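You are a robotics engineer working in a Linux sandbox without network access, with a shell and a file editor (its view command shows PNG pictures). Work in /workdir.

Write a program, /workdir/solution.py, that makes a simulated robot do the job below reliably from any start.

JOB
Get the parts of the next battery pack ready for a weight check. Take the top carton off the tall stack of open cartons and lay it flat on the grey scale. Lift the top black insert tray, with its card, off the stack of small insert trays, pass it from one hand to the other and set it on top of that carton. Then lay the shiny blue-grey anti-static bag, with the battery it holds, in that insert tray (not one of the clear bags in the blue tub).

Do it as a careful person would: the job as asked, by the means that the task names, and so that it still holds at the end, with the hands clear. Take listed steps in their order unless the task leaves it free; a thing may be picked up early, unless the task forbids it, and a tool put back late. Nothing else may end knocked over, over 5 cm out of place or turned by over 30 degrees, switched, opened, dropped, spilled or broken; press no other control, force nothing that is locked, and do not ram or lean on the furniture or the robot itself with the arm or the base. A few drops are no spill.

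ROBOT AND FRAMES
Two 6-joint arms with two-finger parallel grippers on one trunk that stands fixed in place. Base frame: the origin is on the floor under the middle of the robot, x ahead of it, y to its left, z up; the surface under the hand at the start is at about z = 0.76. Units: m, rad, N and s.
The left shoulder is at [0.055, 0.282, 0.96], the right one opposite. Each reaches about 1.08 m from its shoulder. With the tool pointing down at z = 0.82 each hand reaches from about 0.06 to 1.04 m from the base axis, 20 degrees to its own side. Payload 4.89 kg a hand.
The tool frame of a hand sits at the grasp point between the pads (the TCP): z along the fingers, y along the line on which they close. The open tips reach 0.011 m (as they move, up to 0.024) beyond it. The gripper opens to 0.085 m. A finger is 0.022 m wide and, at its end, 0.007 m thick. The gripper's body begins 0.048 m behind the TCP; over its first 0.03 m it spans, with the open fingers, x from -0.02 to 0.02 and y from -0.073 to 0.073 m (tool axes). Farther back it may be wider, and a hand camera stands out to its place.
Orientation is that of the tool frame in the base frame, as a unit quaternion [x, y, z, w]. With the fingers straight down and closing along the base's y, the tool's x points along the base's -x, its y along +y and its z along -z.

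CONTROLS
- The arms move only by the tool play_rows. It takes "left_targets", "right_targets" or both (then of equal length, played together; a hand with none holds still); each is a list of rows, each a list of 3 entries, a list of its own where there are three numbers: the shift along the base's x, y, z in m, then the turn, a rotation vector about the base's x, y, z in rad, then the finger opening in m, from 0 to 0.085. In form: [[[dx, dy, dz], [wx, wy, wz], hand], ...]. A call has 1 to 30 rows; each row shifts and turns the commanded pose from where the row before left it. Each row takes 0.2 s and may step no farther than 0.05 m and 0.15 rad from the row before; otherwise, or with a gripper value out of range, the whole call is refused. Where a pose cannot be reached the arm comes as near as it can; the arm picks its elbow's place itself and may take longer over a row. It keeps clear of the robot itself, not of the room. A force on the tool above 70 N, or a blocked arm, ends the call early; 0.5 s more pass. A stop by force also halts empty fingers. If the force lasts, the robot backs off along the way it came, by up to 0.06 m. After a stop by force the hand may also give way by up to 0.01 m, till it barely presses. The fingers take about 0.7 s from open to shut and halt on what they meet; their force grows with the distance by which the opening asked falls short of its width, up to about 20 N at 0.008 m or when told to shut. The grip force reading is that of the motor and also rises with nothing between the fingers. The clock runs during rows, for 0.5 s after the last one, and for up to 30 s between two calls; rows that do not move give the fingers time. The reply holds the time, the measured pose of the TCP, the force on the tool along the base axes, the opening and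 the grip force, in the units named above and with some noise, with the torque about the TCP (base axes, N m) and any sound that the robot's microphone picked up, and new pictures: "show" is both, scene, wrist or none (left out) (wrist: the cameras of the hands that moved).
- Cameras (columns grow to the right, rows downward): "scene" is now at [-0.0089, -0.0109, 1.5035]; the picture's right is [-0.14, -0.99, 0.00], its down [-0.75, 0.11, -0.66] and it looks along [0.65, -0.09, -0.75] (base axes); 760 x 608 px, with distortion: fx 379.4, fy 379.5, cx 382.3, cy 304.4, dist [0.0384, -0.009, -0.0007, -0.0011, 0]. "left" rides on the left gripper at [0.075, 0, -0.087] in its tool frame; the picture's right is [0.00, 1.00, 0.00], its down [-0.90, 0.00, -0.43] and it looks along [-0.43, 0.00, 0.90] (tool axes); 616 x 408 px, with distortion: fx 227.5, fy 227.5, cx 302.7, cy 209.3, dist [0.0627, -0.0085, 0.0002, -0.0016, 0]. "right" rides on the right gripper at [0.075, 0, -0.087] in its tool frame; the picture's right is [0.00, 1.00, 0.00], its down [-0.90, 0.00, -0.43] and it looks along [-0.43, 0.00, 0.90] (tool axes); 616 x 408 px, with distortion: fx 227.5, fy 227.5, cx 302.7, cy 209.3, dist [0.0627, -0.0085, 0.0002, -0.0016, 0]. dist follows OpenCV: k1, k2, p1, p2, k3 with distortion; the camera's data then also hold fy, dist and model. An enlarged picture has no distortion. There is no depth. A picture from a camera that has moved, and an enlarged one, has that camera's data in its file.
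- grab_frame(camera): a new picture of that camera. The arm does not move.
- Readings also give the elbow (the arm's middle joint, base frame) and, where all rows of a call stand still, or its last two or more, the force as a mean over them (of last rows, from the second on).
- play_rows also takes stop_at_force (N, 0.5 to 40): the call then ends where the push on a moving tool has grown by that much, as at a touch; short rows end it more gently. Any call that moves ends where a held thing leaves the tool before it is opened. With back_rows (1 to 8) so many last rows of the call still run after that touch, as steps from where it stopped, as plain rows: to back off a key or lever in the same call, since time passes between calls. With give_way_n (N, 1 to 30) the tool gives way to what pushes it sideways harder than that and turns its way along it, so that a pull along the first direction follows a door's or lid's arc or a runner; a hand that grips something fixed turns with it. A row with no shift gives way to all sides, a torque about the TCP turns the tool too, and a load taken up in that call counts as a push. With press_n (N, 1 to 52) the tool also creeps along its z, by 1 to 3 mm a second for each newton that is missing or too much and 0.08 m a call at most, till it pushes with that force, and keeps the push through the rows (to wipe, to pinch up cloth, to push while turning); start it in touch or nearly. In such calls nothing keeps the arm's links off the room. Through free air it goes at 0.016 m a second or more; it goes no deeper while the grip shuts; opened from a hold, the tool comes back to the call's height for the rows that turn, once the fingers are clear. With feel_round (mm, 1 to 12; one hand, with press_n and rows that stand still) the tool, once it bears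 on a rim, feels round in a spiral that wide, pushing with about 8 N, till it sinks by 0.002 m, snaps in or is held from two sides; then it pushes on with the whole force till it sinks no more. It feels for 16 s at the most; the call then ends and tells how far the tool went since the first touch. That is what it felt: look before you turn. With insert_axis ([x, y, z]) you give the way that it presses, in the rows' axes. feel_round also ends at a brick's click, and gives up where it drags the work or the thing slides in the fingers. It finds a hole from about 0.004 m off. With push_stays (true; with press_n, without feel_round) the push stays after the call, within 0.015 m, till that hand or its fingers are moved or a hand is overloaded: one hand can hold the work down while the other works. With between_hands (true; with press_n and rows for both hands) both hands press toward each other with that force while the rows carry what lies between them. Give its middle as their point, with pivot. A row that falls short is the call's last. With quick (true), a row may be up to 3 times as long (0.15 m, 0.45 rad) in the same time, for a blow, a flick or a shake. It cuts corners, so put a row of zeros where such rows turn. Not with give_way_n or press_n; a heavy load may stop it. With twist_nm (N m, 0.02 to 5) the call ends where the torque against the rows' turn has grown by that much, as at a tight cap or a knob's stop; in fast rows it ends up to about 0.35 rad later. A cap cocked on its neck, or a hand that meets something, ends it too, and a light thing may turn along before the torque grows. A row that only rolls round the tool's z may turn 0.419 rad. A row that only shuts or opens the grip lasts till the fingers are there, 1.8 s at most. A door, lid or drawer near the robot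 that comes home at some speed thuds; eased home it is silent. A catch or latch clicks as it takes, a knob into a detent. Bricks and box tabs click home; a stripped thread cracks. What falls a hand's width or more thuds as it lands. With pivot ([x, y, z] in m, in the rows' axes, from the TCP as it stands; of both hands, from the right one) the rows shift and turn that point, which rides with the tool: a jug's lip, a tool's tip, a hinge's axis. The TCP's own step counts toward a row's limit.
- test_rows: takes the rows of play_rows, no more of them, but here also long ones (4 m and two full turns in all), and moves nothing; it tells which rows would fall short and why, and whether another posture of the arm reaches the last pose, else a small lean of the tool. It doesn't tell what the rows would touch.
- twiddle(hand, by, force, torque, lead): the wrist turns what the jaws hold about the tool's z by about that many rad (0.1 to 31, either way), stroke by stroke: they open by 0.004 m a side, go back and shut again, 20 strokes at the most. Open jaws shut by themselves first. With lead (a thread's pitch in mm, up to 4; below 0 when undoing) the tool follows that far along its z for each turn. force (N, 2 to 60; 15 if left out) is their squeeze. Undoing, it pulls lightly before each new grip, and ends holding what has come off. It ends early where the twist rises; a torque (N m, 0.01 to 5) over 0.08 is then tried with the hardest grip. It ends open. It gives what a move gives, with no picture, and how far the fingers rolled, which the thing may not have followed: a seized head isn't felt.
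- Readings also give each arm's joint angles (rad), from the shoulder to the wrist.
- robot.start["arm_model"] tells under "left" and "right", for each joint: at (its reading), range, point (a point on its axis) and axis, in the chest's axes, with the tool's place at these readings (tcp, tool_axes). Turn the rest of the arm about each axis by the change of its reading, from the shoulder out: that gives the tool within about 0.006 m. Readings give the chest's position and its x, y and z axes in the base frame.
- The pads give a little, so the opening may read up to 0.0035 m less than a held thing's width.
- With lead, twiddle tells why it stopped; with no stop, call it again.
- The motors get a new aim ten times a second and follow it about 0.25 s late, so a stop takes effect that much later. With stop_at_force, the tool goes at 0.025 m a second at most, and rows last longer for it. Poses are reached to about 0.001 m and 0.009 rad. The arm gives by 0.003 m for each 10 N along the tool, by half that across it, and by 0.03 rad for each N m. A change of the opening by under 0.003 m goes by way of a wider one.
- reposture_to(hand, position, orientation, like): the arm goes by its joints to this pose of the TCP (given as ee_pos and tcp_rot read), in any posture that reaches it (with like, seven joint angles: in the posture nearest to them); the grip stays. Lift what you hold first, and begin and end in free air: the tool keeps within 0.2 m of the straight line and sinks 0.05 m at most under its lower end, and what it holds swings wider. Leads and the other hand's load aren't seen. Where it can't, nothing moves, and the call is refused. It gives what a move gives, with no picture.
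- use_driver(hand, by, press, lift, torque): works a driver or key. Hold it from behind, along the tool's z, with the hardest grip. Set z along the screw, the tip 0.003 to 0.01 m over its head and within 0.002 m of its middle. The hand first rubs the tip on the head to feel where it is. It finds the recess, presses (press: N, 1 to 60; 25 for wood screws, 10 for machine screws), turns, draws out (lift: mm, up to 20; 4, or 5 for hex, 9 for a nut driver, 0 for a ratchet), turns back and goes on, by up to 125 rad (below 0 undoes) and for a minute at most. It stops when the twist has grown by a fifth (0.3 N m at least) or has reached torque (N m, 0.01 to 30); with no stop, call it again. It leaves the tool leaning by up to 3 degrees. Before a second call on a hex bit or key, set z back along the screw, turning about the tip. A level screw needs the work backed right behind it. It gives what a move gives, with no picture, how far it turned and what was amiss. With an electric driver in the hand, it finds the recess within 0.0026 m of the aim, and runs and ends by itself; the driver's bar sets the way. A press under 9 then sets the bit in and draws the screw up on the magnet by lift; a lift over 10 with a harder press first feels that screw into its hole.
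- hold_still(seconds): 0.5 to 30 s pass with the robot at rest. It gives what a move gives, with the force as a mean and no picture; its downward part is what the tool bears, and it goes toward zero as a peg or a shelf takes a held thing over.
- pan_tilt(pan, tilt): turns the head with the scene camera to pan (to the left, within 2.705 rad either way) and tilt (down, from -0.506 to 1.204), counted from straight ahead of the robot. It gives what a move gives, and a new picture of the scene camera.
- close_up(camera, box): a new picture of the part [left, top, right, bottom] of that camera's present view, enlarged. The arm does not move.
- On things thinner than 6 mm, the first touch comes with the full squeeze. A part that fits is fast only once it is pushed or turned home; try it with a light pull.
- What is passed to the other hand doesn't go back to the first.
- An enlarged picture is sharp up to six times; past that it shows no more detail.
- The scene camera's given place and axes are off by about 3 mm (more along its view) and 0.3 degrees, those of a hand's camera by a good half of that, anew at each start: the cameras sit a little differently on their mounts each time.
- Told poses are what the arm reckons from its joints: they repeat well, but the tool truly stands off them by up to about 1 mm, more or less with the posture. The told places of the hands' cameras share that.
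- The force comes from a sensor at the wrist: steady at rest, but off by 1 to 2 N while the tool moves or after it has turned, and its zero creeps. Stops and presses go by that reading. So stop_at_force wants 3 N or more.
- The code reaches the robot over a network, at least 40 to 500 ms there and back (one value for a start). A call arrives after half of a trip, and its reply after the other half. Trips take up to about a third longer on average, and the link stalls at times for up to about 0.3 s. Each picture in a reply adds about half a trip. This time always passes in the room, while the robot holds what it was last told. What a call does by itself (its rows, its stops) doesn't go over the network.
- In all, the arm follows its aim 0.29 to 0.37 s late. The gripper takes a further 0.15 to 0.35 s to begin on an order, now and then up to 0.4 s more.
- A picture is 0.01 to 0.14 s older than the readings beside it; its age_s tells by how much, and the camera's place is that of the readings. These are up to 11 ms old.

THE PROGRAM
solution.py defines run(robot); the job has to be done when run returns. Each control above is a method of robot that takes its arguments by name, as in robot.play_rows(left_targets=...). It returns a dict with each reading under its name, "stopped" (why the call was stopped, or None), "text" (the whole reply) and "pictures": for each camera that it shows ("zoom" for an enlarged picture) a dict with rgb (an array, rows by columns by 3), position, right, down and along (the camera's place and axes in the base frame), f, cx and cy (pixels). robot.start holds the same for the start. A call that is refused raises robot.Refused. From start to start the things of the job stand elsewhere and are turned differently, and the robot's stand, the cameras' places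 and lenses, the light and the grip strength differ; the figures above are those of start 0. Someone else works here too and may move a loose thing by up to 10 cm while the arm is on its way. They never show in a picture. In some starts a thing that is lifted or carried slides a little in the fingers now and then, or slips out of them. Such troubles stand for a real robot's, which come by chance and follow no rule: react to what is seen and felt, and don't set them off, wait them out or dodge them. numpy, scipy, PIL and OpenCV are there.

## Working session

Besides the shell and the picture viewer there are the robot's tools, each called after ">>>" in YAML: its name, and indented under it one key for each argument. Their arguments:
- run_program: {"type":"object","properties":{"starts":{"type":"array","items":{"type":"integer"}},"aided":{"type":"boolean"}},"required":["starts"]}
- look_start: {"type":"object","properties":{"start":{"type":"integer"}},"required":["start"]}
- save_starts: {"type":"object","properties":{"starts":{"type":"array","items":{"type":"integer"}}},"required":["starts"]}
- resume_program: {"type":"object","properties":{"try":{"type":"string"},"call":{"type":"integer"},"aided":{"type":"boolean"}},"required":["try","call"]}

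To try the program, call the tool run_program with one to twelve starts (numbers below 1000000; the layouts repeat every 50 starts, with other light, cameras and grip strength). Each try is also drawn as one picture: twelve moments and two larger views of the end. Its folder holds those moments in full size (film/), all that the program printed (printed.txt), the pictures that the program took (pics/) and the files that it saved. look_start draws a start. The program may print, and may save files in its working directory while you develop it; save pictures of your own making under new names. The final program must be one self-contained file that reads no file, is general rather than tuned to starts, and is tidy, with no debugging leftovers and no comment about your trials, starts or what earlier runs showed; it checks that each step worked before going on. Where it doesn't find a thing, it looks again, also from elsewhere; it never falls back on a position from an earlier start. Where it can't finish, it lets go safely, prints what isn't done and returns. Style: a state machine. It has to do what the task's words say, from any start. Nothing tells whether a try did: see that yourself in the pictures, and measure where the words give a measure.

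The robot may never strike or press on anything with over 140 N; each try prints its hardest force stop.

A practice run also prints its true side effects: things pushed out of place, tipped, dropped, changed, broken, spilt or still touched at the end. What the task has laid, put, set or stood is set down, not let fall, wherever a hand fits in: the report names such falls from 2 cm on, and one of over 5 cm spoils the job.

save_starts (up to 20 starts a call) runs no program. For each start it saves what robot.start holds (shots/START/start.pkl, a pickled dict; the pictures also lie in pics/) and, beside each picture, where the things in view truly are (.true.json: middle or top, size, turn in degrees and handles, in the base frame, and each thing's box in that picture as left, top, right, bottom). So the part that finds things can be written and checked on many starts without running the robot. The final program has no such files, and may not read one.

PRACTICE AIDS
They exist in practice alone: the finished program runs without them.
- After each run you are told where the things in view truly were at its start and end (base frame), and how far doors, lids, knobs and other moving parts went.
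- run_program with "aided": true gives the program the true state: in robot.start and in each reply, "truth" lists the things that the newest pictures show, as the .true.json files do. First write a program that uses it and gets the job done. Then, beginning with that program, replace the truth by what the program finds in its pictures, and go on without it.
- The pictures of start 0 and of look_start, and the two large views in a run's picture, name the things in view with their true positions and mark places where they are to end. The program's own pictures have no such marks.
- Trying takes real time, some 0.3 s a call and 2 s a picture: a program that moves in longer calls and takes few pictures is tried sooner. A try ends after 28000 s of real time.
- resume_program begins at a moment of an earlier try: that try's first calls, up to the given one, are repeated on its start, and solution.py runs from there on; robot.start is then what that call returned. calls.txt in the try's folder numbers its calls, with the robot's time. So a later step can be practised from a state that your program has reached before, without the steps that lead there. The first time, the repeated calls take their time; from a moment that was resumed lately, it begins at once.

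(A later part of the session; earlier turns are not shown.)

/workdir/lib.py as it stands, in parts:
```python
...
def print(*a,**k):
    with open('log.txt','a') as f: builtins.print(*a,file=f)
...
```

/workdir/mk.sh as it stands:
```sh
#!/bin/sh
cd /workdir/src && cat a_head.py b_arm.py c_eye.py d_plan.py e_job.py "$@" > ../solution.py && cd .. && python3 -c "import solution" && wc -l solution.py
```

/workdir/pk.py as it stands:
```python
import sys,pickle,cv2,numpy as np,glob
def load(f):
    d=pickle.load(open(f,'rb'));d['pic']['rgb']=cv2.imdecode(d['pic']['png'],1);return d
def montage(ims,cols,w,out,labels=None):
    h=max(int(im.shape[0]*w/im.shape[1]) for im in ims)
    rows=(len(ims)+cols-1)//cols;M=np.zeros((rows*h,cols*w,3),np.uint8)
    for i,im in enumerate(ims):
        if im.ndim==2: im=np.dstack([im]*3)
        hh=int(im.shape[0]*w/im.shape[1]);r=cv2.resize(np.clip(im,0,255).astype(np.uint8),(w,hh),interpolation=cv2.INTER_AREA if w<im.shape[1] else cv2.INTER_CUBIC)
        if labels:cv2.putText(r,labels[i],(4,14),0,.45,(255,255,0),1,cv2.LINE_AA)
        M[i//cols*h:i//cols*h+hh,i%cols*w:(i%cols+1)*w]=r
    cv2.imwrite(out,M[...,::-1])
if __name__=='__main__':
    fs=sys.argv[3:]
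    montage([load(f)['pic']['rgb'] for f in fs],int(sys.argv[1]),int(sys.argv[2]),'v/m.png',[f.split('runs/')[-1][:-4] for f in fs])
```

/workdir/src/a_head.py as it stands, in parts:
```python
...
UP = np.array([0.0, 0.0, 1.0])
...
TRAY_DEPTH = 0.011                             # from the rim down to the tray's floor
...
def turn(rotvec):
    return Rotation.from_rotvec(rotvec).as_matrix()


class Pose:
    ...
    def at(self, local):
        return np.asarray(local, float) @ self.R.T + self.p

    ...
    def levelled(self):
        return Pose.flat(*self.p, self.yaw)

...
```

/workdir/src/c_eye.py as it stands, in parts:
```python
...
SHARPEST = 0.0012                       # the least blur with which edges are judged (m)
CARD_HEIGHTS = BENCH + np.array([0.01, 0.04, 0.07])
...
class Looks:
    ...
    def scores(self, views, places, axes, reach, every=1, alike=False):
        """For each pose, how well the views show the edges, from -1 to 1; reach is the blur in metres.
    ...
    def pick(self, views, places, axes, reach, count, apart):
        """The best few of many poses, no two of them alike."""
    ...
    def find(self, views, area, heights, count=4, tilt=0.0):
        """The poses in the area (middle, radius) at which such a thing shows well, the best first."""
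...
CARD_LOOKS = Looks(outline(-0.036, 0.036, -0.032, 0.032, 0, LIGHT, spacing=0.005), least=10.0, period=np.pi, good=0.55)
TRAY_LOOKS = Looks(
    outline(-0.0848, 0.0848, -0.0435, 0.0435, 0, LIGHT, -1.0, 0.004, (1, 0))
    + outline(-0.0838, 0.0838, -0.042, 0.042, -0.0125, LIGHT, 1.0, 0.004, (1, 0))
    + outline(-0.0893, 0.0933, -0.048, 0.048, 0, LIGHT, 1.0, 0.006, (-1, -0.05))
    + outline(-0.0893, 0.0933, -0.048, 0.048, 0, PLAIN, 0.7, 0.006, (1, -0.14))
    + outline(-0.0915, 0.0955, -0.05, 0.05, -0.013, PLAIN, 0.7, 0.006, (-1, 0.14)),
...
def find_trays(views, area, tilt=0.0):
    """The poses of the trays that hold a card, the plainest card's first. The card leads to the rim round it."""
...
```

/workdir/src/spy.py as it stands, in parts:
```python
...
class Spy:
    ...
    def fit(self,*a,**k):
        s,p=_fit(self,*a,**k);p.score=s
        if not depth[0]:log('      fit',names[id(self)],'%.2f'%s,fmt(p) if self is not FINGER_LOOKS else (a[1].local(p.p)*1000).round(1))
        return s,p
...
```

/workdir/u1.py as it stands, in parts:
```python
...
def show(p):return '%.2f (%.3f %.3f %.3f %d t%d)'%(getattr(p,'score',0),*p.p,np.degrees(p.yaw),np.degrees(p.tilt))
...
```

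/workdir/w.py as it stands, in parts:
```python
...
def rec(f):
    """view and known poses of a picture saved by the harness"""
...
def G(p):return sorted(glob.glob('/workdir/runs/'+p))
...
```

View /workdir/v/m.png

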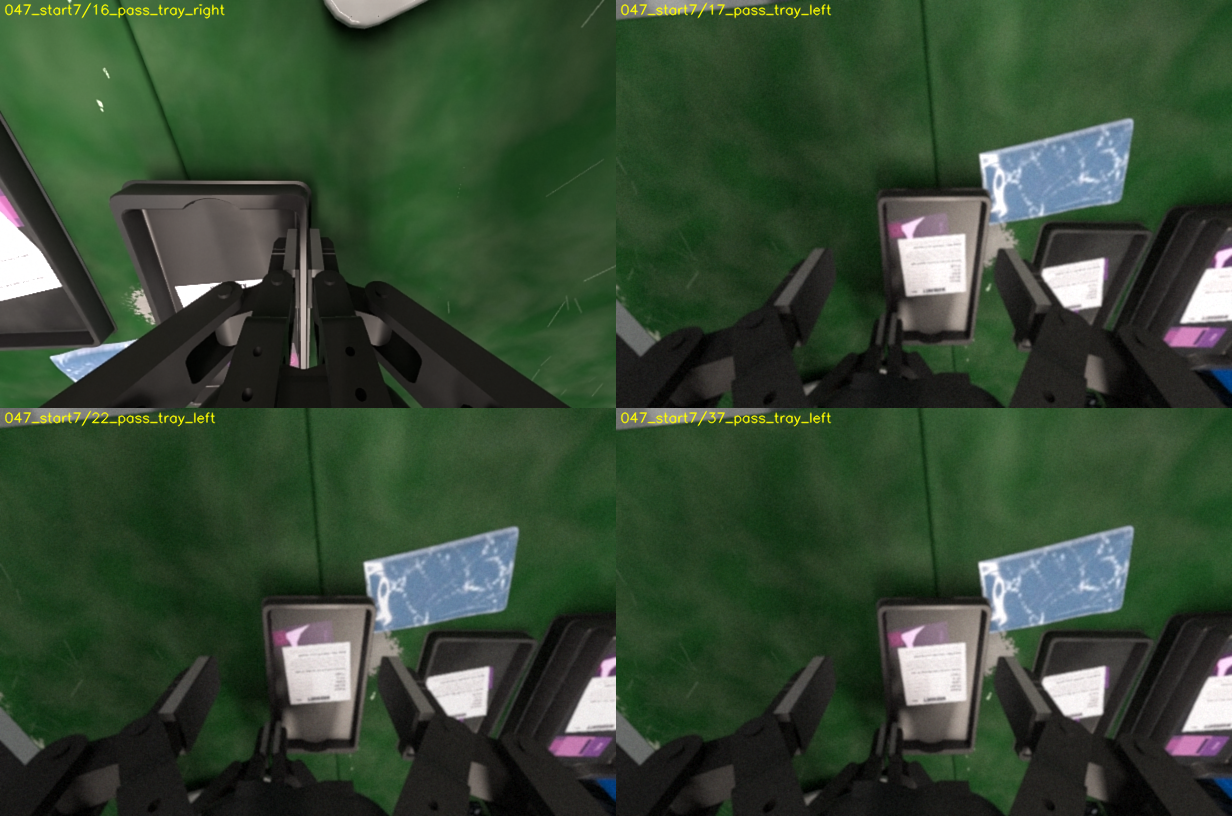

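```bash
cd /workdir && cat src/c_eye.py; cat w.py
```

```text
# -------------------------------------------------------------------- vision

LIGHT, PLAIN, ORANGE, BLUE = range(4)   # the cues of a picture; plain is whatever isn't the bench's green
SHARPEST = 0.0012                       # the least blur with which edges are judged (m)
CARD_HEIGHTS = BENCH + np.array([0.01, 0.04, 0.07])

# The gripper's skyline in its own camera, as (aside, below) the picture's middle in focal lengths.
SHUT_FINGERS = ((-0.04, 0.62), (-0.03, 0.06), (0.12, 0.06), (0.17, 0.26), (0.42, 0.26), (1.35, 0.80))
OPEN_FINGERS = ((0.32, 0.62), (0.33, 0.10), (0.49, 0.10), (0.70, 0.38), (1.00, 0.43), (1.35, 0.67))


def best_first(scored):
    return sorted(scored, key=lambda pair: -pair[0])


class View:
    """A picture as cues, with the camera that took it. A hand's camera needs the fingers' opening."""

    def __init__(self, picture, opening=None):
        self.camera = Pose(picture["position"], np.column_stack([picture[k] for k in ("right", "down", "along")]))
        self.focal = (picture["f"], picture.get("fy") or picture["f"])
        self.centre = (picture["cx"], picture["cy"])
        self.dist = np.zeros(5) if picture.get("dist") is None else picture["dist"]
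        r, g, b = np.asarray(picture["rgb"], np.float32).transpose(2, 0, 1)
        level = np.sqrt(np.maximum(r, np.maximum(g, b)) + 10)
        self.cues = np.dstack([np.sqrt((r + g + b) / 3),
                               2.5 - np.clip((g - np.maximum(r, b)) / level, 0, 2.5),
                               np.maximum(np.minimum(r - b, 3 * (r - g) + 4 * np.maximum(r - 235, 0)) / level / 3, 0),
                               np.maximum((b - (r + g) / 2 - 2 * np.maximum(r - g, 0)) / level / 1.5, 0)])
        self.hidden = np.zeros(r.shape, bool)
        if opening is not None:
            aside = np.abs(np.arange(r.shape[1]) - self.centre[0]) / self.focal[0]
            below = (np.arange(r.shape[0]) - self.centre[1]) / self.focal[1]
            skyline = np.add(SHUT_FINGERS, opening / WIDE * np.subtract(OPEN_FINGERS, SHUT_FINGERS))
            self.hidden = below[:, None] > np.interp(aside, *skyline.T)
        self.blurred = {}

    def pixels(self, seen):
        """Columns and rows of points given in the camera's frame."""
        depth = np.maximum(seen[..., 2], 1e-3)
        x, y = np.clip(seen[..., 0] / depth, -1.7, 1.7), np.clip(seen[..., 1] / depth, -1.4, 1.4)
        k1, k2, p1, p2, k3 = map(float, self.dist)
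        r = x * x + y * y
        gain = 1 + r * (k1 + r * (k2 + r * k3)) + 2 * (p1 * y + p2 * x)
        return self.centre[0] + self.focal[0] * (x * gain + p2 * r), self.centre[1] + self.focal[1] * (y * gain + p1 * r)

    def grain(self, point):
        """The size of a pixel at the point."""
        return float(np.linalg.norm(point - self.camera.p)) / self.focal[0]

    def aside(self, point, other):
        """How far the point is from the line of sight to the other one."""
        return float(np.linalg.norm(np.cross(point - self.camera.p, unit(other - self.camera.p))))

    def sample(self, seen, blur):
        """The blurred cues at a table of points in the camera's frame; NaN where they are out of sight."""
        blur = round(2 ** (round(2 * np.log2(blur)) / 2), 2)
        if blur not in self.blurred:
            self.blurred[blur] = cv2.GaussianBlur(self.cues, (0, 0), blur)
            self.blurred[blur][self.hidden] = np.nan
        u, v = self.pixels(seen.astype(np.float32))
        return cv2.remap(self.blurred[blur], np.float32(u), np.float32(v), cv2.INTER_LINEAR, borderValue=(np.nan,) * 4)

    def cues_at(self, points, blur=1.0):
        return self.sample(self.camera.local(points), blur)


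def outline(x0, x1, y0, y1, z, cue, weight=1.0, radius=0.0, shows=(0, 1), sides="xXyY", spacing=0.007):
    """Probes along a rectangle's sides, across which the cue rises inward (outward for a negative weight).

    Each is a row of place, inward direction, the direction toward which the edge shows, cue and weight.
    That direction is given by its inward and upward parts.
    """
    rows = []
    for name, start, end, inward in (("x", (x0, y0), (x0, y1), (1, 0)), ("X", (x1, y0), (x1, y1), (-1, 0)),
                                     ("y", (x0, y0), (x1, y0), (0, 1)), ("Y", (x0, y1), (x1, y1), (0, -1))):
        span = np.subtract(end, start)
        length = np.linalg.norm(span)
        count = max(3, round((length - 2 * radius) / spacing))
        for s in radius + (np.arange(count) + 0.5) / count * (length - 2 * radius) if name in sides else ():
            rows.append([*start + s / length * span, z, *inward, 0, *np.multiply(shows[0], inward), shows[1], cue, weight])
    return rows


def spot(x, y, radius, cue, weight, count=8):
    """Probes round a small disc."""
    return [[*(x, y, 0) - radius * heading(a), *heading(a), *UP, cue, weight]
            for a in np.arange(count) * 2 * np.pi / count]


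class Looks:
    """What a thing looks like: probes across its edges, and a mark on it where one cue is strong."""

    def __init__(self, probes, mark=(0, 0, 0), cue=LIGHT, least=0.0, period=2 * np.pi, good=0.4):
        self.probes = np.array(probes, np.float32)
        self.mark, self.cue, self.least = np.array(mark, float), cue, least
        self.period = period
        self.good = good

    def scores(self, views, places, axes, reach, every=1, alike=False):
        """For each pose, how well the views show the edges, from -1 to 1; reach is the blur in metres.

        Poses that are alike are all judged by the same edges.
        """
        probes = self.probes[::every]
        at, inward, normal, cue, weight = probes[:, :3], probes[:, 3:6], probes[:, 6:9], probes[:, 9], probes[:, 10]
        count = len(probes)
        total, weights = np.zeros(len(places)), np.zeros(len(places))
        for view in views:
            grain = view.grain(places.mean(axis=0))
            step = max(reach, grain)
            origin = view.camera.local(places).astype(np.float32)[:, None]
            into_camera = (axes.transpose(0, 2, 1) @ view.camera.R).astype(np.float32)
            cues = view.sample(np.vstack([at + step * inward, at - step * inward]) @ into_camera + origin,
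                               0.6 * step / grain)
            rise = (cues[:, :count] - cues[:, count:])[:, np.arange(count), cue.astype(int)]
            eye = -(origin @ into_camera.transpose(0, 2, 1))[:, 0]
            facing = eye @ normal.T > (at * normal).sum(axis=1)
            shown = facing & ~np.isnan(rise)
            if alike:
                facing, shown = facing.mean(axis=0) > 0.5, shown.mean(axis=0) > 0.7
            total += (shown * np.nan_to_num(rise / (1 + np.abs(rise)))) @ weight
            weights += np.maximum(shown @ np.abs(weight), 0.7 * facing @ np.abs(weight))
        return total / np.maximum(weights, 1e-6)

    def fit(self, views, guess, spread, reach=0.005, frame=None):
        """The best pose near the guess, as (score, pose).

        The spread says how freely it shifts along and turns about a frame's axes. If no frame is
        given, they are its own, but that the third shift is along the line of sight.
        """
        ways = frame.R.T if frame else np.array([guess.R[:, 0], guess.R[:, 1], unit(guess.p - views[0].camera.p)])
        frame = frame or guess
        inner = frame.inverse() * guess

        def moved(moves):
            axes = frame.R @ turn(moves[:, 3:])
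            return frame.p + moves[:, :3] @ ways + axes @ inner.p, axes @ inner.R

        random = np.random.default_rng(0)
        mean, shape = np.zeros(6), np.eye(6)
        for blur in np.maximum(reach * 0.85 ** np.arange(20), SHARPEST):
            trials = mean + random.standard_normal((120, 6)) @ np.linalg.cholesky(shape).T
            costs = 0.001 * (trials ** 2).sum(axis=1) - self.scores(views, *moved(trials * spread), blur, alike=True)
            best = trials[np.argsort(costs)[:14]] - mean
            mean, shape = mean + best.mean(axis=0), 0.35 * shape + 0.65 * best.T @ best / len(best)
        place, axes = moved(mean[None] * spread)
        return float(self.scores(views, place, axes, SHARPEST)[0]), Pose(place[0], axes[0])

    def pick(self, views, places, axes, reach, count, apart):
        """The best few of many poses, no two of them alike."""
        scores = np.concatenate([self.scores(views, places[i:i + 4000], axes[i:i + 4000], reach, every=2)
                                 for i in range(0, len(places), 4000)])
        rays = places - views[0].camera.p
        ranges = np.linalg.norm(rays, axis=1, keepdims=True)
        phase = np.arctan2(axes[:, 1, 0], axes[:, 0, 0]) * 2 * np.pi / self.period
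        marks = np.column_stack([rays / ranges * ranges.mean(), 0.05 * np.cos(phase), 0.05 * np.sin(phase)])
        picked = []
        while len(picked) < count and scores.max() > 0:
            best = scores.argmax()
            picked.append(Pose(places[best], axes[best]))
            scores[np.linalg.norm(marks - marks[best], axis=1) < apart] = 0
        return picked

    def find(self, views, area, heights, count=4, tilt=0.0):
        """The poses in the area (middle, radius) at which such a thing shows well, the best first."""
        middle, radius = area
        steps = np.arange(-radius, radius, 0.01)
        grid = np.stack(np.meshgrid(middle[0] + steps, middle[1] + steps, heights), axis=-1).reshape(len(steps), -1, 3)
        strong = views[0].cues_at(grid)[..., self.cue] > self.least
        marks = grid[strong & (np.linalg.norm(grid[..., :2] - middle[:2], axis=-1) < radius)]
        if not len(marks):
            return []
        turns = turn(np.outer(np.arange(0, self.period - 0.01, np.pi / 12), UP))
        places = (marks[:, None] - turns @ self.mark).reshape(-1, 3)
        eye, depth = views[0].camera.p, np.ptp(heights) / len(heights)
        fits = []
        for guess in self.pick(views, places, np.tile(turns, (len(marks), 1, 1)), 0.008, count, 0.05):
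            for farther in {-2 * depth, 0.0, 2 * depth}:
                start = guess.shifted(farther * unit(guess.at(self.mark) - eye))
                fits.append(self.fit(views, start, (0.006, 0.006, depth, tilt, tilt, 0.08)))
        found = []
        for score, pose in best_first(fits):
            green = views[0].cues_at([[pose.p]], 2.0)[0, 0, PLAIN] < 1.0
            new = all(views[0].aside(pose.at(self.mark), other.at(self.mark)) > 0.02 for other in found)
            if score > self.good and new and not green:
                found.append(pose)
        return found


CARTON_LOOKS = Looks(
    outline(-0.099, -0.085, -0.0545, 0.0545, 0, ORANGE, sides="xX")
    + outline(-0.099, -0.085, -0.0545, 0.0545, 0, ORANGE, 2.0, sides="yY")
    + outline(0.072, 0.0925, -0.048, 0.0, 0, LIGHT, 1.5, spacing=0.005)
    + outline(0.083, 0.092, 0.009, 0.048, 0, ORANGE, 0.5, sides="xX"),
    mark=(-0.092, 0, 0), cue=ORANGE, least=1.2, good=0.38)

SCALE_LOOKS = Looks(
    outline(-0.08, 0.08, -0.085, 0.085, 0, LIGHT, radius=0.014)
    + outline(-0.08, 0.08, -0.085, 0.085, 0, PLAIN, radius=0.014, shows=(1, 0))
    + outline(-0.08, 0.08, -0.085, 0.085, -0.012, PLAIN, radius=0.014, shows=(-1, 0))
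    + spot(*TARE_BUTTON[:2], 0.009, LIGHT, -2.0),
    cue=PLAIN, least=2.0, good=0.27)

CARD_LOOKS = Looks(outline(-0.036, 0.036, -0.032, 0.032, 0, LIGHT, spacing=0.005), least=10.0, period=np.pi, good=0.55)

TRAY_LOOKS = Looks(
    outline(-0.0848, 0.0848, -0.0435, 0.0435, 0, LIGHT, -1.0, 0.004, (1, 0))
    + outline(-0.0838, 0.0838, -0.042, 0.042, -0.0125, LIGHT, 1.0, 0.004, (1, 0))
    + outline(-0.0893, 0.0933, -0.048, 0.048, 0, LIGHT, 1.0, 0.006, (-1, -0.05))
    + outline(-0.0893, 0.0933, -0.048, 0.048, 0, PLAIN, 0.7, 0.006, (1, -0.14))
    + outline(-0.0915, 0.0955, -0.05, 0.05, -0.013, PLAIN, 0.7, 0.006, (-1, 0.14)),
    cue=PLAIN, least=2.0, good=0.3)

FINGER_SIDES = Pose([0.011, 0, 0], [[0, 0, 1], [1, 0, 0], [0, 1, 0]])   # the fingers' faces toward their camera
FINGER_LOOKS = Looks([
    probe for x0, x1, pad in ((-0.0493, -0.0443, "X"), (0.0443, 0.0493, "x")) for probe in
    outline(x0, x1, -0.0262, 0.0, 0, LIGHT, sides="xXy", spacing=0.003)
    + outline(x0, x1, -0.0262, 0.0093, 0, PLAIN, sides="Y")
    + outline(x0 - 0.0012, x1 + 0.0012, -0.025, 0.009, -0.022, PLAIN, sides=pad)])


def find_trays(views, area, tilt=0.0):
    """The poses of the trays that hold a card, the plainest card's first. The card leads to the rim round it."""
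    along, across, turned, end = (a.ravel() for a in np.meshgrid(
        np.arange(-0.051, 0.052, 0.003), np.arange(-0.012, 0.013, 0.003), np.arange(-0.3, 0.31, 0.05), np.arange(4) * np.pi / 2))
    axes = turn(np.outer(turned + end, UP))
    places = np.einsum("nij,nj->ni", axes, np.column_stack([along, across, np.full(along.size, TRAY_DEPTH - 0.002)]))
    found = []
    for card in CARD_LOOKS.find(views, area, CARD_HEIGHTS, 6, tilt):
        guesses = [guess for floor in (card, card.levelled())
                   for guess in TRAY_LOOKS.pick(views, floor.at(places), floor.R @ axes, 0.003, 5, 0.008)]
        spread = (0.002, 0.002, 0.0005, 0.015, 0.015, 0.03)
        score, tray = best_first(TRAY_LOOKS.fit(views, guess, spread, 0.003) for guess in guesses)[0]
        if score > TRAY_LOOKS.good and all(views[0].aside(tray.p, other.p) > 0.05 for other in found):
            found.append(tray)
    return found


def find_bag(view, area, height):
    """The blue patch of a bag's size that is nearest to the area's middle, as (pose, outline), or None."""
    middle, radius = area
    cell = radius / 200
    steps = np.arange(-200, 201) * cell
    grid = np.stack(np.meshgrid(middle[0] + steps, middle[1] + steps, height), axis=-1)[:, :, 0]
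    small, large = (np.ones((int(reach / cell) * 2 + 1,) * 2, np.uint8) for reach in (0.004, 0.03))
    cue = np.nan_to_num(view.cues_at(grid, 0.7)[..., BLUE])
    bluest_near = cv2.dilate(cv2.GaussianBlur(cue, (0, 0), 0.008 / cell), large)
    blue = cv2.morphologyEx(np.uint8(cue > np.maximum(0.55 * bluest_near, 1.3)), cv2.MORPH_CLOSE, small)
    found = []
    for contour in cv2.findContours(blue, cv2.RETR_EXTERNAL, cv2.CHAIN_APPROX_NONE)[0]:
        m = cv2.moments(contour)
        if 0.45 < m["m00"] * cell ** 2 / (BAG[0] * BAG[1]) < 1.4:
            pose = Pose.flat(*grid[0, 0] + np.array([m["m10"], m["m01"], 0]) / m["m00"] * cell,
                             np.arctan2(2 * m["mu11"], m["mu20"] - m["mu02"]) / 2)
            edge = grid[contour[:, 0, 1], contour[:, 0, 0]]
            length, width, _ = np.ptp(pose.local(edge), axis=0)
            if 0.75 < length / BAG[0] < 1.25 and 0.55 < width / BAG[1] < 1.35:
                found.append((pose, edge))
    return min(found, key=lambda bag: np.linalg.norm((bag[0].p - middle)[:2]), default=None)


def clutter_round(view, scale):
    """The places round the scale where something stands that is neither green mat nor white paper."""
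    steps = np.arange(-0.21, 0.21, 0.01)
    grid = np.stack(np.meshgrid(steps, steps, 0.0), axis=-1)[:, :, 0]
    cues = view.cues_at(scale.at(grid), 0.003 / view.grain(scale.p))
    return scale.at(grid[(cues[..., PLAIN] > 2.0) & (cues[..., LIGHT] < 10.0) & (box_distance(grid, *SCALE[:2]) > 0.02)])


def mouth_signs(view, bag, edge):
    """How much the bag's end along +x looks like its mouth: a cut edge that outshines the film, or gathered film."""
    local = bag.local(edge)
    end = local[local[:, 0] > 0.035]
    across = end[np.abs(end[:, 1]) < 0.022, None] + np.outer(np.arange(-0.007, 0.004, 0.0005), [1, 0, 0])
    light = np.nan_to_num(view.cues_at(bag.at(across), 0.5)[..., LIGHT])
    shine = np.median(light[:, 10:].max(axis=1) - light[:, :6].mean(axis=1))
    return shine + 15 * max(0.0, 0.9 - np.ptp(end[:, 1]) / BAG[1])


class Eyes:
    """Takes the pictures. A hand's camera is trued on its own fingers whenever they are wide open."""

    def __init__(self, body):
        self.body, self.robot = body, body.robot
        self.mounts = {hand: (0.3, np.zeros(3)) for hand in HANDS}   # the best sighting's score and shift
        self.latest = None

    def head(self, pan=-0.1, tilt=0.85):
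        self.latest = "scene", View(self.robot.pan_tilt(pan=pan, tilt=tilt)["pictures"]["scene"])
        return self.latest[1]

    def hand(self, hand):
        self.body.rest()
        pose, width = self.body.measured(hand), self.body.width(hand)
        picture = self.robot.grab_frame(camera=hand)["pictures"][hand]
        if width > WIDE - 0.001:
            fingers = pose * FINGER_SIDES
            score, seen = FINGER_LOOKS.fit([View(picture)], fingers, (0.002, 0.002, 0.003, 0, 0, 0), 0.002)
            if score > self.mounts[hand][0]:
                self.mounts[hand] = score, (fingers.p - seen.p) @ pose.R
        view = View(picture, width)
        view.camera = view.camera.shifted(pose.R @ self.mounts[hand][1])
        self.latest = hand, view
        return view

    def closer(self, point):
        """The part of the latest view round the point, enlarged."""
        camera, view = self.latest
        half = np.array([0.22, 0.18]) / view.grain(point)
        size = np.array(view.hidden.shape[::-1])
        middle = np.clip(view.pixels(view.camera.local(point)), 0, size)
        box = np.clip([middle - half, middle + half], 0, size).astype(int)
        return View(self.robot.close_up(camera=camera, box=box.ravel().tolist())["pictures"]["zoom"])

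    def head_on(self, point):
        self.head()
        return self.closer(point)


from u1 import *
def rec(f):
    """view and known poses of a picture saved by the harness"""
    d=load(f);h=d['cam'];r=d['rep'];K={k:Pose(*v) for k,v in d['known'].items()}
    if h in HANDS and not f.endswith('zoom.pkl'):
        H=Pose(r[h+'_ee_pos'],Rotation.from_quat(r[h+'_tcp_rot']).as_matrix());w=r[h+'_grip_width'];m=d['mounts'][h]
        if w>WIDE-.001:
            F=H*FINGER_SIDES;s,p=FINGER_LOOKS.fit([View(d['pic'])],F,(.002,.002,.003,0,0,0),.002)
            if s>m[0]:m=s,(F.p-p.p)@H.R
        v=View(d['pic'],w);v.camera=v.camera.shifted(H.R@m[1]);K['hand']=H
    else:v=View(d['pic'])
    return d,v,K
def G(p):return sorted(glob.glob('/workdir/runs/'+p))
def arms():
    d,T=shot(0);return {h:Arm(h,d['arm_model'][h],np.array(d['chest position'])) for h in HANDS}
```

```bash
cd /workdir && awk '/== find_tray/{f=1} /== find_bag/{f=0} f' runs/047_start3/log.txt | grep -v "fit TRAY" | cut -c1-170; cat runs/047_start3/printed.txt; ls runs/047_start3 | tr '\n' ' '
```

```text
== find_tray call 35
36 71.4 l [0.4804, 0.1498, 1.0988] F [-0.7, 1.0, -2.8] w 0.0853 
37 75.9 l* [0.5004, 0.4201, 1.4703] F [-1.5, 1.8, -0.3] w 0.0853 
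   ASTRAY left [0.0204 0.27   0.3701] [ 1.1963 -0.3339 -0.1828]
39 78.7 l [0.4995, 0.4201, 1.47] F [-1.2, 1.4, 0.8] w 0.0853 
   pic 11 scene
      find CARD 0.84 (0.5535 -0.5165 0.7836 y4.9 t0.0) 0.81 (0.8634 -0.1455 0.8309 y86.1 t0.0) 0.80 (0.7410 -0.1523 0.7891 y97.1 t0.0)
41 85.5 r [0.8799, -0.1403, 0.9523] F [-4.6, -1.8, -2.4] w 0.0853 
   pic 12 right
      fit FINGER 0.65 [-1.4  2.6 -3.8]
      find TRAYS 0.61 (0.8765 -0.1548 0.8148 y-94.2 t0.6) 0.70 (0.7536 -0.1633 0.7729 y-97.8 t1.1)
== take_tray call 43
44 91.3 r [0.8274, -0.2116, 0.8608] F [-4.2, -1.5, -2.0] w 0.0212 
46 98.7 r [0.8273, -0.2112, 0.8309] F [-0.5, -0.4, 0.3] w 0.0212 
47 100.8 r [0.8273, -0.2112, 0.8311] F [-0.7, -0.2, 0.7] w 0.0048 
48 102.4 r [0.8273, -0.2112, 0.8311] F [-0.7, 0.1, 0.5] w 0.0048 
49 104.4 r [0.8272, -0.2111, 0.8524] F [-0.1, 0.2, -0.4] w 0.0048 
   pic 13 right
== pass_tray call 51
   pic 14 scene
   pic 15 zoom
      find CARTON 0.73 (0.4310 -0.1870 0.7984 y-4.0 t0.0)
54 109.9 r [0.8271, -0.2112, 0.8543] F [-0.3, 0.1, -0.3] w 0.0048 
55 113.3 r [0.6364, -0.2052, 0.8268] F [-0.2, 0.9, -0.2] w 0.0 STOP stopped in row 13 (right hand): the held thing left the tool; the commanded pose is now th
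   ASTRAY right [ 0.27    0.0249 -0.0238] [-0.0036 -0.0077  0.089 ]
SETBACK Setback stopped in row 13 (right hand): the held thing left the tool; the commanded pose is now the measured one
== recover call 56
58 118.2 r [0.6364, -0.2049, 0.8268] F [-0.3, -0.1, 0.1] w 0.0159 
59 120.4 r [0.6358, -0.2047, 0.8712] F [-0.3, 0.5, -0.7] w 0.0159 
== find_tray call 59
60 123.9 r [0.6891, -0.1556, 0.901] F [0.0, 0.2, 0.7] w 0.0848 
   pic 16 right
      fit FINGER 0.68 [-1.1  3.  -4. ]
      find TRAYS 0.44 (0.8765 -0.1579 0.7995 y-93.6 t2.1) 0.52 (0.7492 -0.1544 0.7865 y-92.8 t0.2)
63 130.9 r [0.7531, -0.153, 0.9006] F [-0.5, 0.2, 0.4] w 0.0848 
   pic 17 right
      fit FINGER 0.63 [-1.   3.5 -3.8]
      find TRAYS 0.44 (0.8760 -0.1575 0.8004 y-94.5 t1.5) 0.61 (0.7490 -0.1543 0.7873 y-92.8 t0.4)
== take_tray call 65
66 136.7 r [0.7003, -0.2117, 0.8321] F [-0.7, 0.2, 0.6] w 0.0208 
68 144.0 r [0.7006, -0.2118, 0.8018] F [-0.1, 0.2, -0.2] w 0.0208 
69 146.0 r [0.7006, -0.2118, 0.8018] F [-0.3, 0.3, 0.0] w 0.0052 
70 147.6 r [0.7006, -0.2118, 0.8018] F [-0.1, 0.5, -0.1] w 0.0048 
71 149.6 r [0.7004, -0.212, 0.8235] F [-0.3, 0.2, -0.4] w 0.0048 
   pic 18 right
== pass_tray call 73
   pic 19 scene
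   pic 20 zoom
      find CARTON 0.73 (0.4310 -0.1870 0.7984 y-4.1 t0.0)
76 156.3 r [0.7004, -0.212, 0.8497] F [-0.2, 0.2, -0.6] w 0.0 STOP stopped in row 5 (right hand): the held thing left the tool; the commanded pose is now the
SETBACK Setback stopped in row 5 (right hand): the held thing left the tool; the commanded pose is now the measured one
== recover call 77
79 161.4 r [0.7004, -0.212, 0.8496] F [-0.3, 0.2, -0.4] w 0.0159 
80 163.6 r [0.7005, -0.212, 0.8949] F [-0.9, 0.4, 0.0] w 0.0159 
== find_tray call 80
81 166.4 r [0.7523, -0.1533, 0.929] F [-0.5, 0.4, 0.4] w 0.0853 
   pic 21 right
      fit FINGER 0.66 [-1.2  2.5 -3.7]
      find TRAYS 0.45 (0.8757 -0.1578 0.8010 y-94.5 t1.2) 0.60 (0.7469 -0.1571 0.7887 y-92.0 t0.9)
== take_tray call 83
84 172.7 r [0.6993, -0.2155, 0.8337] F [-0.2, 0.4, 0.7] w 0.0208 
86 180.0 r [0.6994, -0.2155, 0.8034] F [0.3, -0.3, -0.2] w 0.0208 
87 182.0 r [0.6994, -0.2155, 0.8035] F [0.4, -0.3, -0.1] w 0.0048 
88 183.6 r [0.6994, -0.2155, 0.8035] F [0.3, -0.3, -0.1] w 0.0048 
89 185.5 r [0.6995, -0.2155, 0.8256] F [0.3, 0.2, -0.8] w 0.0048 
   pic 22 right
== pass_tray call 91
   pic 23 scene
   pic 24 zoom
      find CARTON 0.73 (0.4310 -0.1870 0.7984 y-4.0 t0.0)
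94 191.9 r [0.6988, -0.2156, 0.8514] F [0.2, 0.0, -0.7] w 0.0048 
95 196.6 r [0.3658, -0.2337, 0.8492] F [0.9, 0.3, -0.1] w 0.0048 
   pic 25 right
98 199.9 r [0.3666, -0.23, 0.8491] F [0.8, 0.7, 0.2] w 0.0048 
99 205.5 l [0.4279, -0.0951, 0.9188] F [1.8, -0.5, 0.6] w 0.0853 
   pic 26 left
      fit FINGER 0.65 [0.5 0.  0.6]
      find TRAYS 0.48 (0.4253 -0.1790 0.8321 y-103.0 t0.6)
   pic 27 right
104 212.5 l [0.3944, -0.1098, 0.8772] F [1.3, -0.3, 0.2] w 0.0208 
106 219.8 l [0.3944, -0.1102, 0.8466] F [-1.3, -0.5, 0.6] w 0.0208 
107 222.0 l [0.3943, -0.1102, 0.8467] F [-1.1, -0.6, 0.3] w 0.0048 
108 223.6 l [0.3944, -0.1102, 0.8467] F [-0.8, -0.9, 0.3] w 0.0048 
109 225.6 r [0.3662, -0.2297, 0.8493] F [0.4, 0.3, -0.1] w 0.0208 
110 227.6 r [0.3658, -0.2297, 0.8797] F [0.1, 0.3, 0.0] w 0.0208 
111 229.3 r [0.3522, -0.2867, 0.9303] F [0.4, 0.3, -0.2] w 0.0208 
== set_tray call 111
112 233.7 r [0.4995, -0.4203, 1.4694] F [4.5, -1.5, 0.4] w 0.0853 
   pic 28 scene
   pic 29 zoom
      find CARTON 0.56 (0.4309 -0.1867 0.7984 y-3.8 t0.0)
   pic 30 left
118 239.7 l [0.3944, -0.11, 0.8486] F [-0.5, -0.3, 0.6] w 0.0048 
119 243.9 l [0.4901, -0.1455, 0.8486] F [-0.4, -0.8, 1.1] w 0.0048 
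   pic 31 left
122 247.1 l [0.4878, -0.1453, 0.8505] F [0.3, -1.0, 0.8] w 0.0048 
      find CARTON
123 251.5 l [0.4875, -0.1455, 0.83] F [-0.7, 0.0, 0.1] w 0.0048 
124 253.5 l [0.4875, -0.1455, 0.8301] F [-0.2, -0.1, 0.3] w 0.0208 
125 255.7 l [0.4872, -0.1453, 0.875] F [-0.1, -0.8, -0.2] w 0.0208 
== check_tray call 125
126 259.2 l [0.4229, -0.1859, 0.9116] F [-0.8, 0.2, 0.4] w 0.0853 
   pic 32 left
      fit FINGER 0.66 [-0.2  0.   0.8]
      find TRAYS 0.56 (0.4229 -0.1867 0.8118 y175.5 t0.1)
[['shift', 'take_bag', 'mouth', (-0.05, 0.06)]]
Setback in pass_tray: stopped in row 13 (right hand): the held thing left the tool; the commanded pose is now the measured one
Setback in pass_tray: stopped in row 5 (right hand): the held thing left the tool; the commanded pose is now the measured one
Setback in take_bag: the bag isn't where it was
The job is done.
01_find_scale_scene.pkl 02_find_scale_zoom.pkl 03_find_carton_scene.pkl 04_find_carton_zoom.pkl 05_take_carton_left.pkl 06_take_carton_left.pkl 07_lay_carton_left.pkl 08_lay_carton_scene.pkl 09_lay_carton_zoom.pkl 10_check_carton_left.pkl 11_find_tray_scene.pkl 12_find_tray_right.pkl 13_take_tray_right.pkl 14_pass_tray_scene.pkl 15_pass_tray_zoom.pkl 16_find_tray_right.pkl 17_find_tray_right.pkl 18_take_tray_right.pkl 19_pass_tray_scene.pkl 20_pass_tray_zoom.pkl 21_find_tray_right.pkl 22_take_tray_right.pkl 23_pass_tray_scene.pkl 24_pass_tray_zoom.pkl 25_pass_tray_right.pkl 26_pass_tray_left.pkl 27_pass_tray_right.pkl 28_set_tray_scene.pkl 29_set_tray_zoom.pkl 30_set_tray_left.pkl 31_set_tray_left.pkl 32_check_tray_left.pkl 33_find_bag_scene.pkl 34_find_bag_right.pkl 35_take_bag_right.pkl 36_find_bag_scene.pkl 37_find_bag_right.pkl 38_take_bag_right.pkl 39_lay_bag_right.pkl 40_check_bag_right.pkl calls.txt film film.png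 log.txt pics printed.txt solution.py 
```

```bash
cd /workdir && awk '/== find_tray/{f=1} /== set_tray/{f=0} f' runs/047_start3/log.txt | grep "fit TRAY\|pic" | cut -c1-170 | head -40; python3 pk.py 3 500 runs/047_start3/{13,15,17,18,20,21}_*.pkl
```

```text
   pic 11 scene
   pic 12 right
   pic 13 right
      fit TRAY 0.17 (0.8766 -0.1555 0.8342 y-94.0 t1.5)
      fit TRAY 0.18 (0.8764 -0.1589 0.8351 y86.0 t0.5)
      fit TRAY 0.17 (0.8766 -0.1555 0.8342 y-94.0 t1.5)
      fit TRAY 0.18 (0.8764 -0.1589 0.8351 y86.0 t0.5)
   pic 14 scene
   pic 15 zoom
   pic 16 right
   pic 17 right
   pic 18 right
      fit TRAY 0.20 (0.7488 -0.1553 0.8095 y-92.8 t0.5)
      fit TRAY 0.20 (0.7486 -0.1588 0.8102 y87.2 t0.4)
      fit TRAY 0.20 (0.7488 -0.1553 0.8095 y-92.8 t0.5)
      fit TRAY 0.20 (0.7486 -0.1588 0.8102 y87.2 t0.4)
   pic 19 scene
   pic 20 zoom
   pic 21 right
   pic 22 right
      fit TRAY 0.21 (0.7468 -0.1578 0.8092 y-91.8 t0.9)
      fit TRAY 0.20 (0.7467 -0.1613 0.8100 y88.2 t0.1)
      fit TRAY 0.21 (0.7468 -0.1578 0.8092 y-91.8 t0.9)
      fit TRAY 0.20 (0.7467 -0.1613 0.8100 y88.2 t0.1)
   pic 23 scene
   pic 24 zoom
   pic 25 right
      fit TRAY 0.30 (0.4218 -0.1890 0.8350 y76.9 t1.7)
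      fit TRAY 0.30 (0.4226 -0.1853 0.8342 y-103.1 t0.9)
      fit TRAY 0.30 (0.4218 -0.1890 0.8351 y76.9 t1.8)
      fit TRAY 0.30 (0.4226 -0.1853 0.8343 y-103.1 t1.0)
   pic 26 left
   pic 27 right
      fit TRAY 0.29 (0.4232 -0.1857 0.8328 y77.0 t0.1)
      fit TRAY 0.29 (0.4241 -0.1820 0.8319 y-103.0 t0.9)
      fit TRAY 0.29 (0.4241 -0.1819 0.8320 y-103.0 t0.8)
      fit TRAY 0.29 (0.4233 -0.1856 0.8329 y77.0 t0.1)
```

View /workdir/v/m.png

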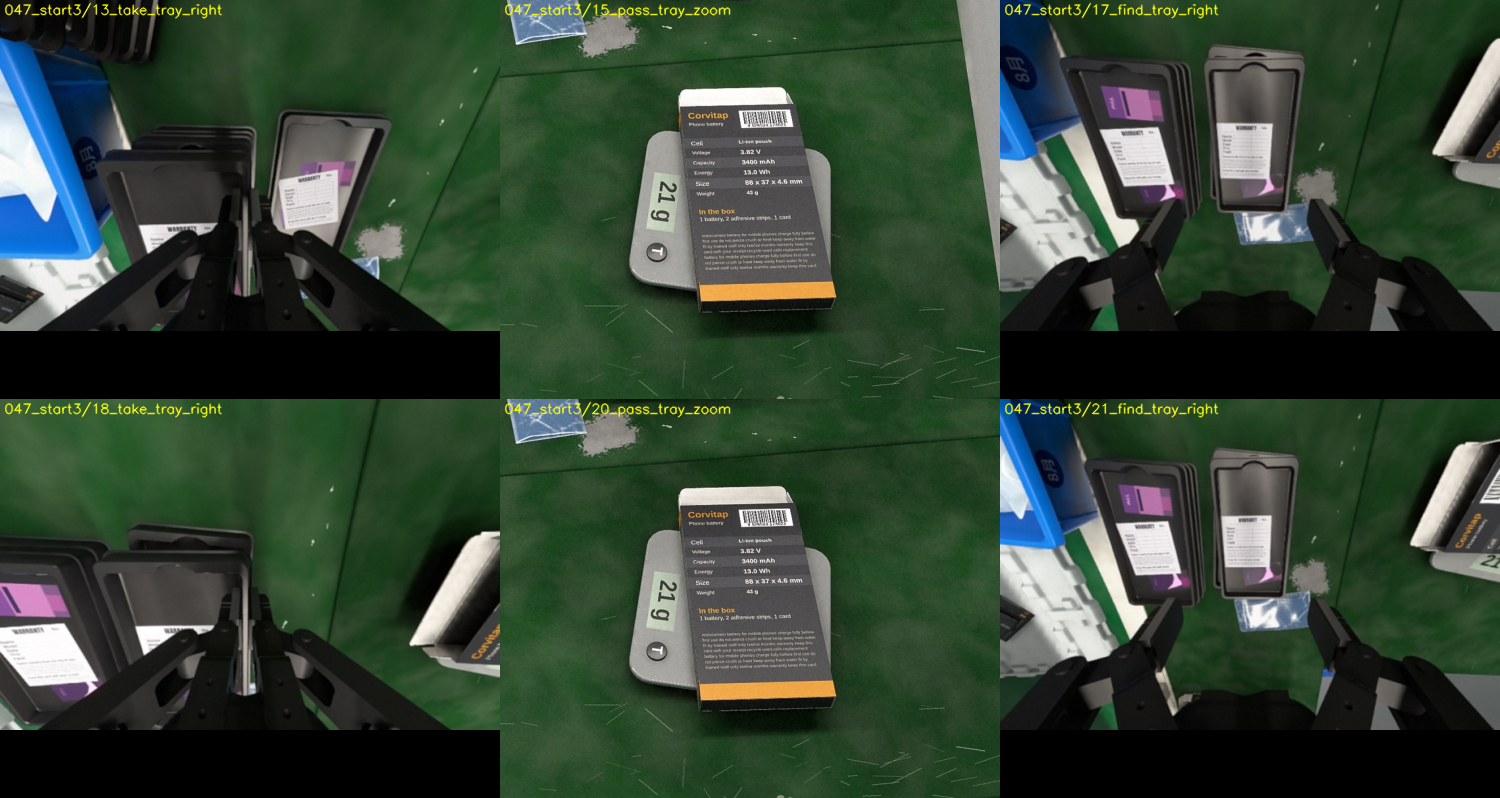

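```bash
cd /workdir && cat u1.py | head -30; ./mk.sh; cat > u14.py <<'E'
from w import *
fs=G('0*/*_pass_tray_left.pkl')
print(len(fs))
for f in G('047_start7/[13]7_pass_tray_left.pkl'):
    d,v,K=rec(f);print(K.keys())
    H=K['held']
    for c in CARD_LOOKS.find([v],(H.p,.09),CARD_HEIGHTS,6,.15):
        print(c.p.round(4),np.degrees([c.yaw,c.tilt]).round(1),CARD_LOOKS.scores([v],c.p[None],c.R[None],SHARPEST))
    for c in CARD_LOOKS.find([v],(H.p,.09),CARD_HEIGHTS,6,0):
        print(' flat',c.p.round(4),np.degrees([c.yaw,c.tilt]).round(1),CARD_LOOKS.scores([v],c.p[None],c.R[None],SHARPEST))
E
python3 u14.py
```

```text
from data import *
import re,os
np.set_printoptions(suppress=True,linewidth=160,precision=3)
_fit=Looks.fit
def fit(self,*a,**k):
    s,p=_fit(self,*a,**k);p.score=s;return s,p
Looks.fit=fit
def stats(E):
    E=np.array(E);print('   n',len(E),'mean',E.mean(0).round(2),'\n        sd',E.std(0).round(2),'\n       min',E.min(0).round(2),'\n       max',E.max(0).round(2))
def ev(p,t,per=2*np.pi):return [getattr(p,'score',0),*(t.local(p.p)*1000),np.degrees(wrap((p.yaw-t.yaw)*2*np.pi/per)*per/2/np.pi),np.degrees(p.tilt)-(t.t.get('tilt') or 0)]
def show(p):return '%.2f (%.3f %.3f %.3f %d t%d)'%(getattr(p,'score',0),*p.p,np.degrees(p.yaw),np.degrees(p.tilt))
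CAM=Pose(HAND_CAMERA,np.column_stack([[0,1,0],[-.9027,0,-.4303],[-.4303,0,.9027]]))
def toolpose(f,v):
    T=v.camera*CAM.inverse();P=np.array([eval(m) for m in re.findall(r' [lr] (\[.*?\]) F',open(os.path.dirname(f)+'/log.txt').read())])
    p=P[np.linalg.norm(P-T.p,axis=1).argmin()];return Pose(p,T.R) if np.linalg.norm(p-T.p)<.004 else T
def mount(f,h):
    g=sorted(glob.glob(os.path.dirname(f)+('/*traylook_right.pkl' if h=='right' else '/*cartonlook_left.pkl')))[0]
    v=View(load(g)['pic']);T=toolpose(g,v);F=T*FINGER_SIDES
    s,p=FINGER_LOOKS.fit([v],F,(.002,.002,.003,0,0,0),.002);return (F.p-p.p)@T.R
def hview(f,d,w):
    v=View(d['pic'],w);T=toolpose(f,v);v.camera=v.camera.shifted(T.R@mount(f,f.split('_')[-1][:-4]));return v,T
def draw(pic,L,P,half=.12,up=3,gamma=.6,v=None):
    v=v or View(pic);u0,v0=v.pixels(v.camera.local(P.p));a=half/v.grain(P.p);k=330*up/(2*a)
    M=np.array([[k,0,-(u0-a)*k],[0,k,-(v0-.7*a)*k]]);im=cv2.warpAffine(pic['rgb'],M,(330*up,231*up),flags=cv2.INTER_CUBIC)
    im=(255*(im/255)**gamma).astype(np.uint8)
    if L:
      pr=L.probes;e=P.local(v.camera.p);ok=((e-pr[:,:3])*pr[:,6:9]).sum(1)>0
      u,w=v.pixels(v.camera.local(P.at(pr[ok,:3])))
      for x,y,c in zip(u,w,pr[ok,9]):cv2.circle(im,(int(round(k*x+M[0,2])),int(round(k*y+M[1,2]))),1+(up>2),[(255,0,0),(255,255,0),(0,255,255),(255,0,255)][int(c)],-1)
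    return im
1451 solution.py
55
dict_keys(['scale', 'carton', 'tray', 'carton_stack', 'tray_stack', 'held', 'hand'])
[ 0.601 -0.088  0.786] [88.5  1. ] [0.726]
[ 0.6   -0.109  0.808] [79.5  8.9] [0.57]
 flat [ 0.601 -0.088  0.786] [88.8  0. ] [0.726]
dict_keys(['scale', 'carton', 'tray', 'carton_stack', 'tray_stack', 'held', 'hand'])
[ 0.602 -0.088  0.786] [88.4  0.8] [0.726]
[ 0.606 -0.04   0.813] [74.7 42.1] [0.601]
 flat [ 0.601 -0.088  0.786] [88.6  0. ] [0.725]
```

```bash
cd /workdir && cat > u14.py <<'E'
from w import *
along, across, turned, end = (a.ravel() for a in np.meshgrid(
    np.arange(-0.051, 0.052, 0.003), np.arange(-0.012, 0.013, 0.003), np.arange(-0.3, 0.31, 0.05), np.arange(4) * np.pi / 2))
axes = turn(np.outer(turned + end, UP))
places = np.einsum("nij,nj->ni", axes, np.column_stack([along, across, np.full(along.size, TRAY_DEPTH - 0.002)]))
for f in G('047_start7/[13]7_pass_tray_left.pkl'):
    d,v,K=rec(f);views=[v]
    H=K['held'];print(f,show(H))
    for area in ((np.array([.5973,-.1054,.7955]),.09),):
      print([show(t) for t in find_trays(views,area,.15)])
      for card in CARD_LOOKS.find([v],area,CARD_HEIGHTS,6,.15):
        print('card',show(card))
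        guesses = [guess for floor in (card, card.levelled())
                   for guess in TRAY_LOOKS.pick(views, floor.at(places), floor.R @ axes, 0.003, 5, 0.008)]
        for g in guesses:print('    ',show(g),show(TRAY_LOOKS.fit(views,g,(0.002, 0.002, 0.0005, 0.015, 0.015, 0.03),.003)[1]))
E
python3 u14.py
```

```text
/workdir/runs/047_start7/17_pass_tray_left.pkl 0.00 (0.596 -0.104 0.796 -96 t0)
['0.41 (0.594 -0.089 0.814 85 t6)']
card 0.74 (0.605 -0.072 0.807 86 t7)
     0.00 (0.595 -0.090 0.814 86 t7) 0.41 (0.594 -0.089 0.814 85 t6)
     0.00 (0.596 -0.084 0.815 -93 t7) 0.40 (0.595 -0.086 0.814 -95 t6)
     0.00 (0.604 -0.088 0.814 -105 t7) 0.28 (0.606 -0.087 0.814 -104 t7)
     0.00 (0.605 -0.088 0.814 77 t7) 0.28 (0.604 -0.090 0.814 76 t8)
     0.00 (0.590 -0.122 0.810 83 t7) 0.34 (0.592 -0.123 0.810 84 t7)
     0.00 (0.593 -0.095 0.816 83 t0) 0.39 (0.593 -0.093 0.815 83 t1)
     0.00 (0.593 -0.092 0.816 -96 t0) 0.39 (0.593 -0.090 0.816 -96 t2)
     0.00 (0.591 -0.110 0.816 83 t0) 0.31 (0.591 -0.106 0.815 83 t1)
     0.00 (0.590 -0.121 0.816 -96 t0) 0.31 (0.590 -0.122 0.815 -96 t2)
     0.00 (0.592 -0.107 0.816 -96 t0) 0.31 (0.592 -0.102 0.815 -96 t2)
/workdir/runs/047_start7/37_pass_tray_left.pkl 0.00 (0.596 -0.105 0.795 -96 t0)
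['0.52 (0.599 -0.098 0.795 -96 t0)']
card 0.73 (0.601 -0.089 0.786 88 t0)
     0.00 (0.600 -0.100 0.795 82 t0) 0.52 (0.599 -0.102 0.795 83 t0)
     0.00 (0.600 -0.097 0.795 -97 t0) 0.52 (0.599 -0.098 0.795 -96 t0)
     0.00 (0.595 -0.139 0.795 82 t0) 0.38 (0.596 -0.139 0.795 84 t2)
     0.00 (0.597 -0.124 0.795 82 t0) 0.36 (0.596 -0.123 0.795 83 t1)
     0.00 (0.597 -0.127 0.795 -97 t0) 0.36 (0.596 -0.123 0.795 -96 t1)
     0.00 (0.600 -0.101 0.795 82 t0) 0.52 (0.599 -0.102 0.795 83 t0)
     0.00 (0.600 -0.098 0.795 -97 t0) 0.52 (0.599 -0.098 0.795 -96 t0)
     0.00 (0.595 -0.139 0.795 82 t0) 0.38 (0.596 -0.137 0.794 84 t3)
     0.00 (0.597 -0.124 0.795 82 t0) 0.36 (0.596 -0.126 0.795 83 t0)
     0.00 (0.596 -0.130 0.795 -97 t0) 0.38 (0.596 -0.134 0.794 -95 t2)
```

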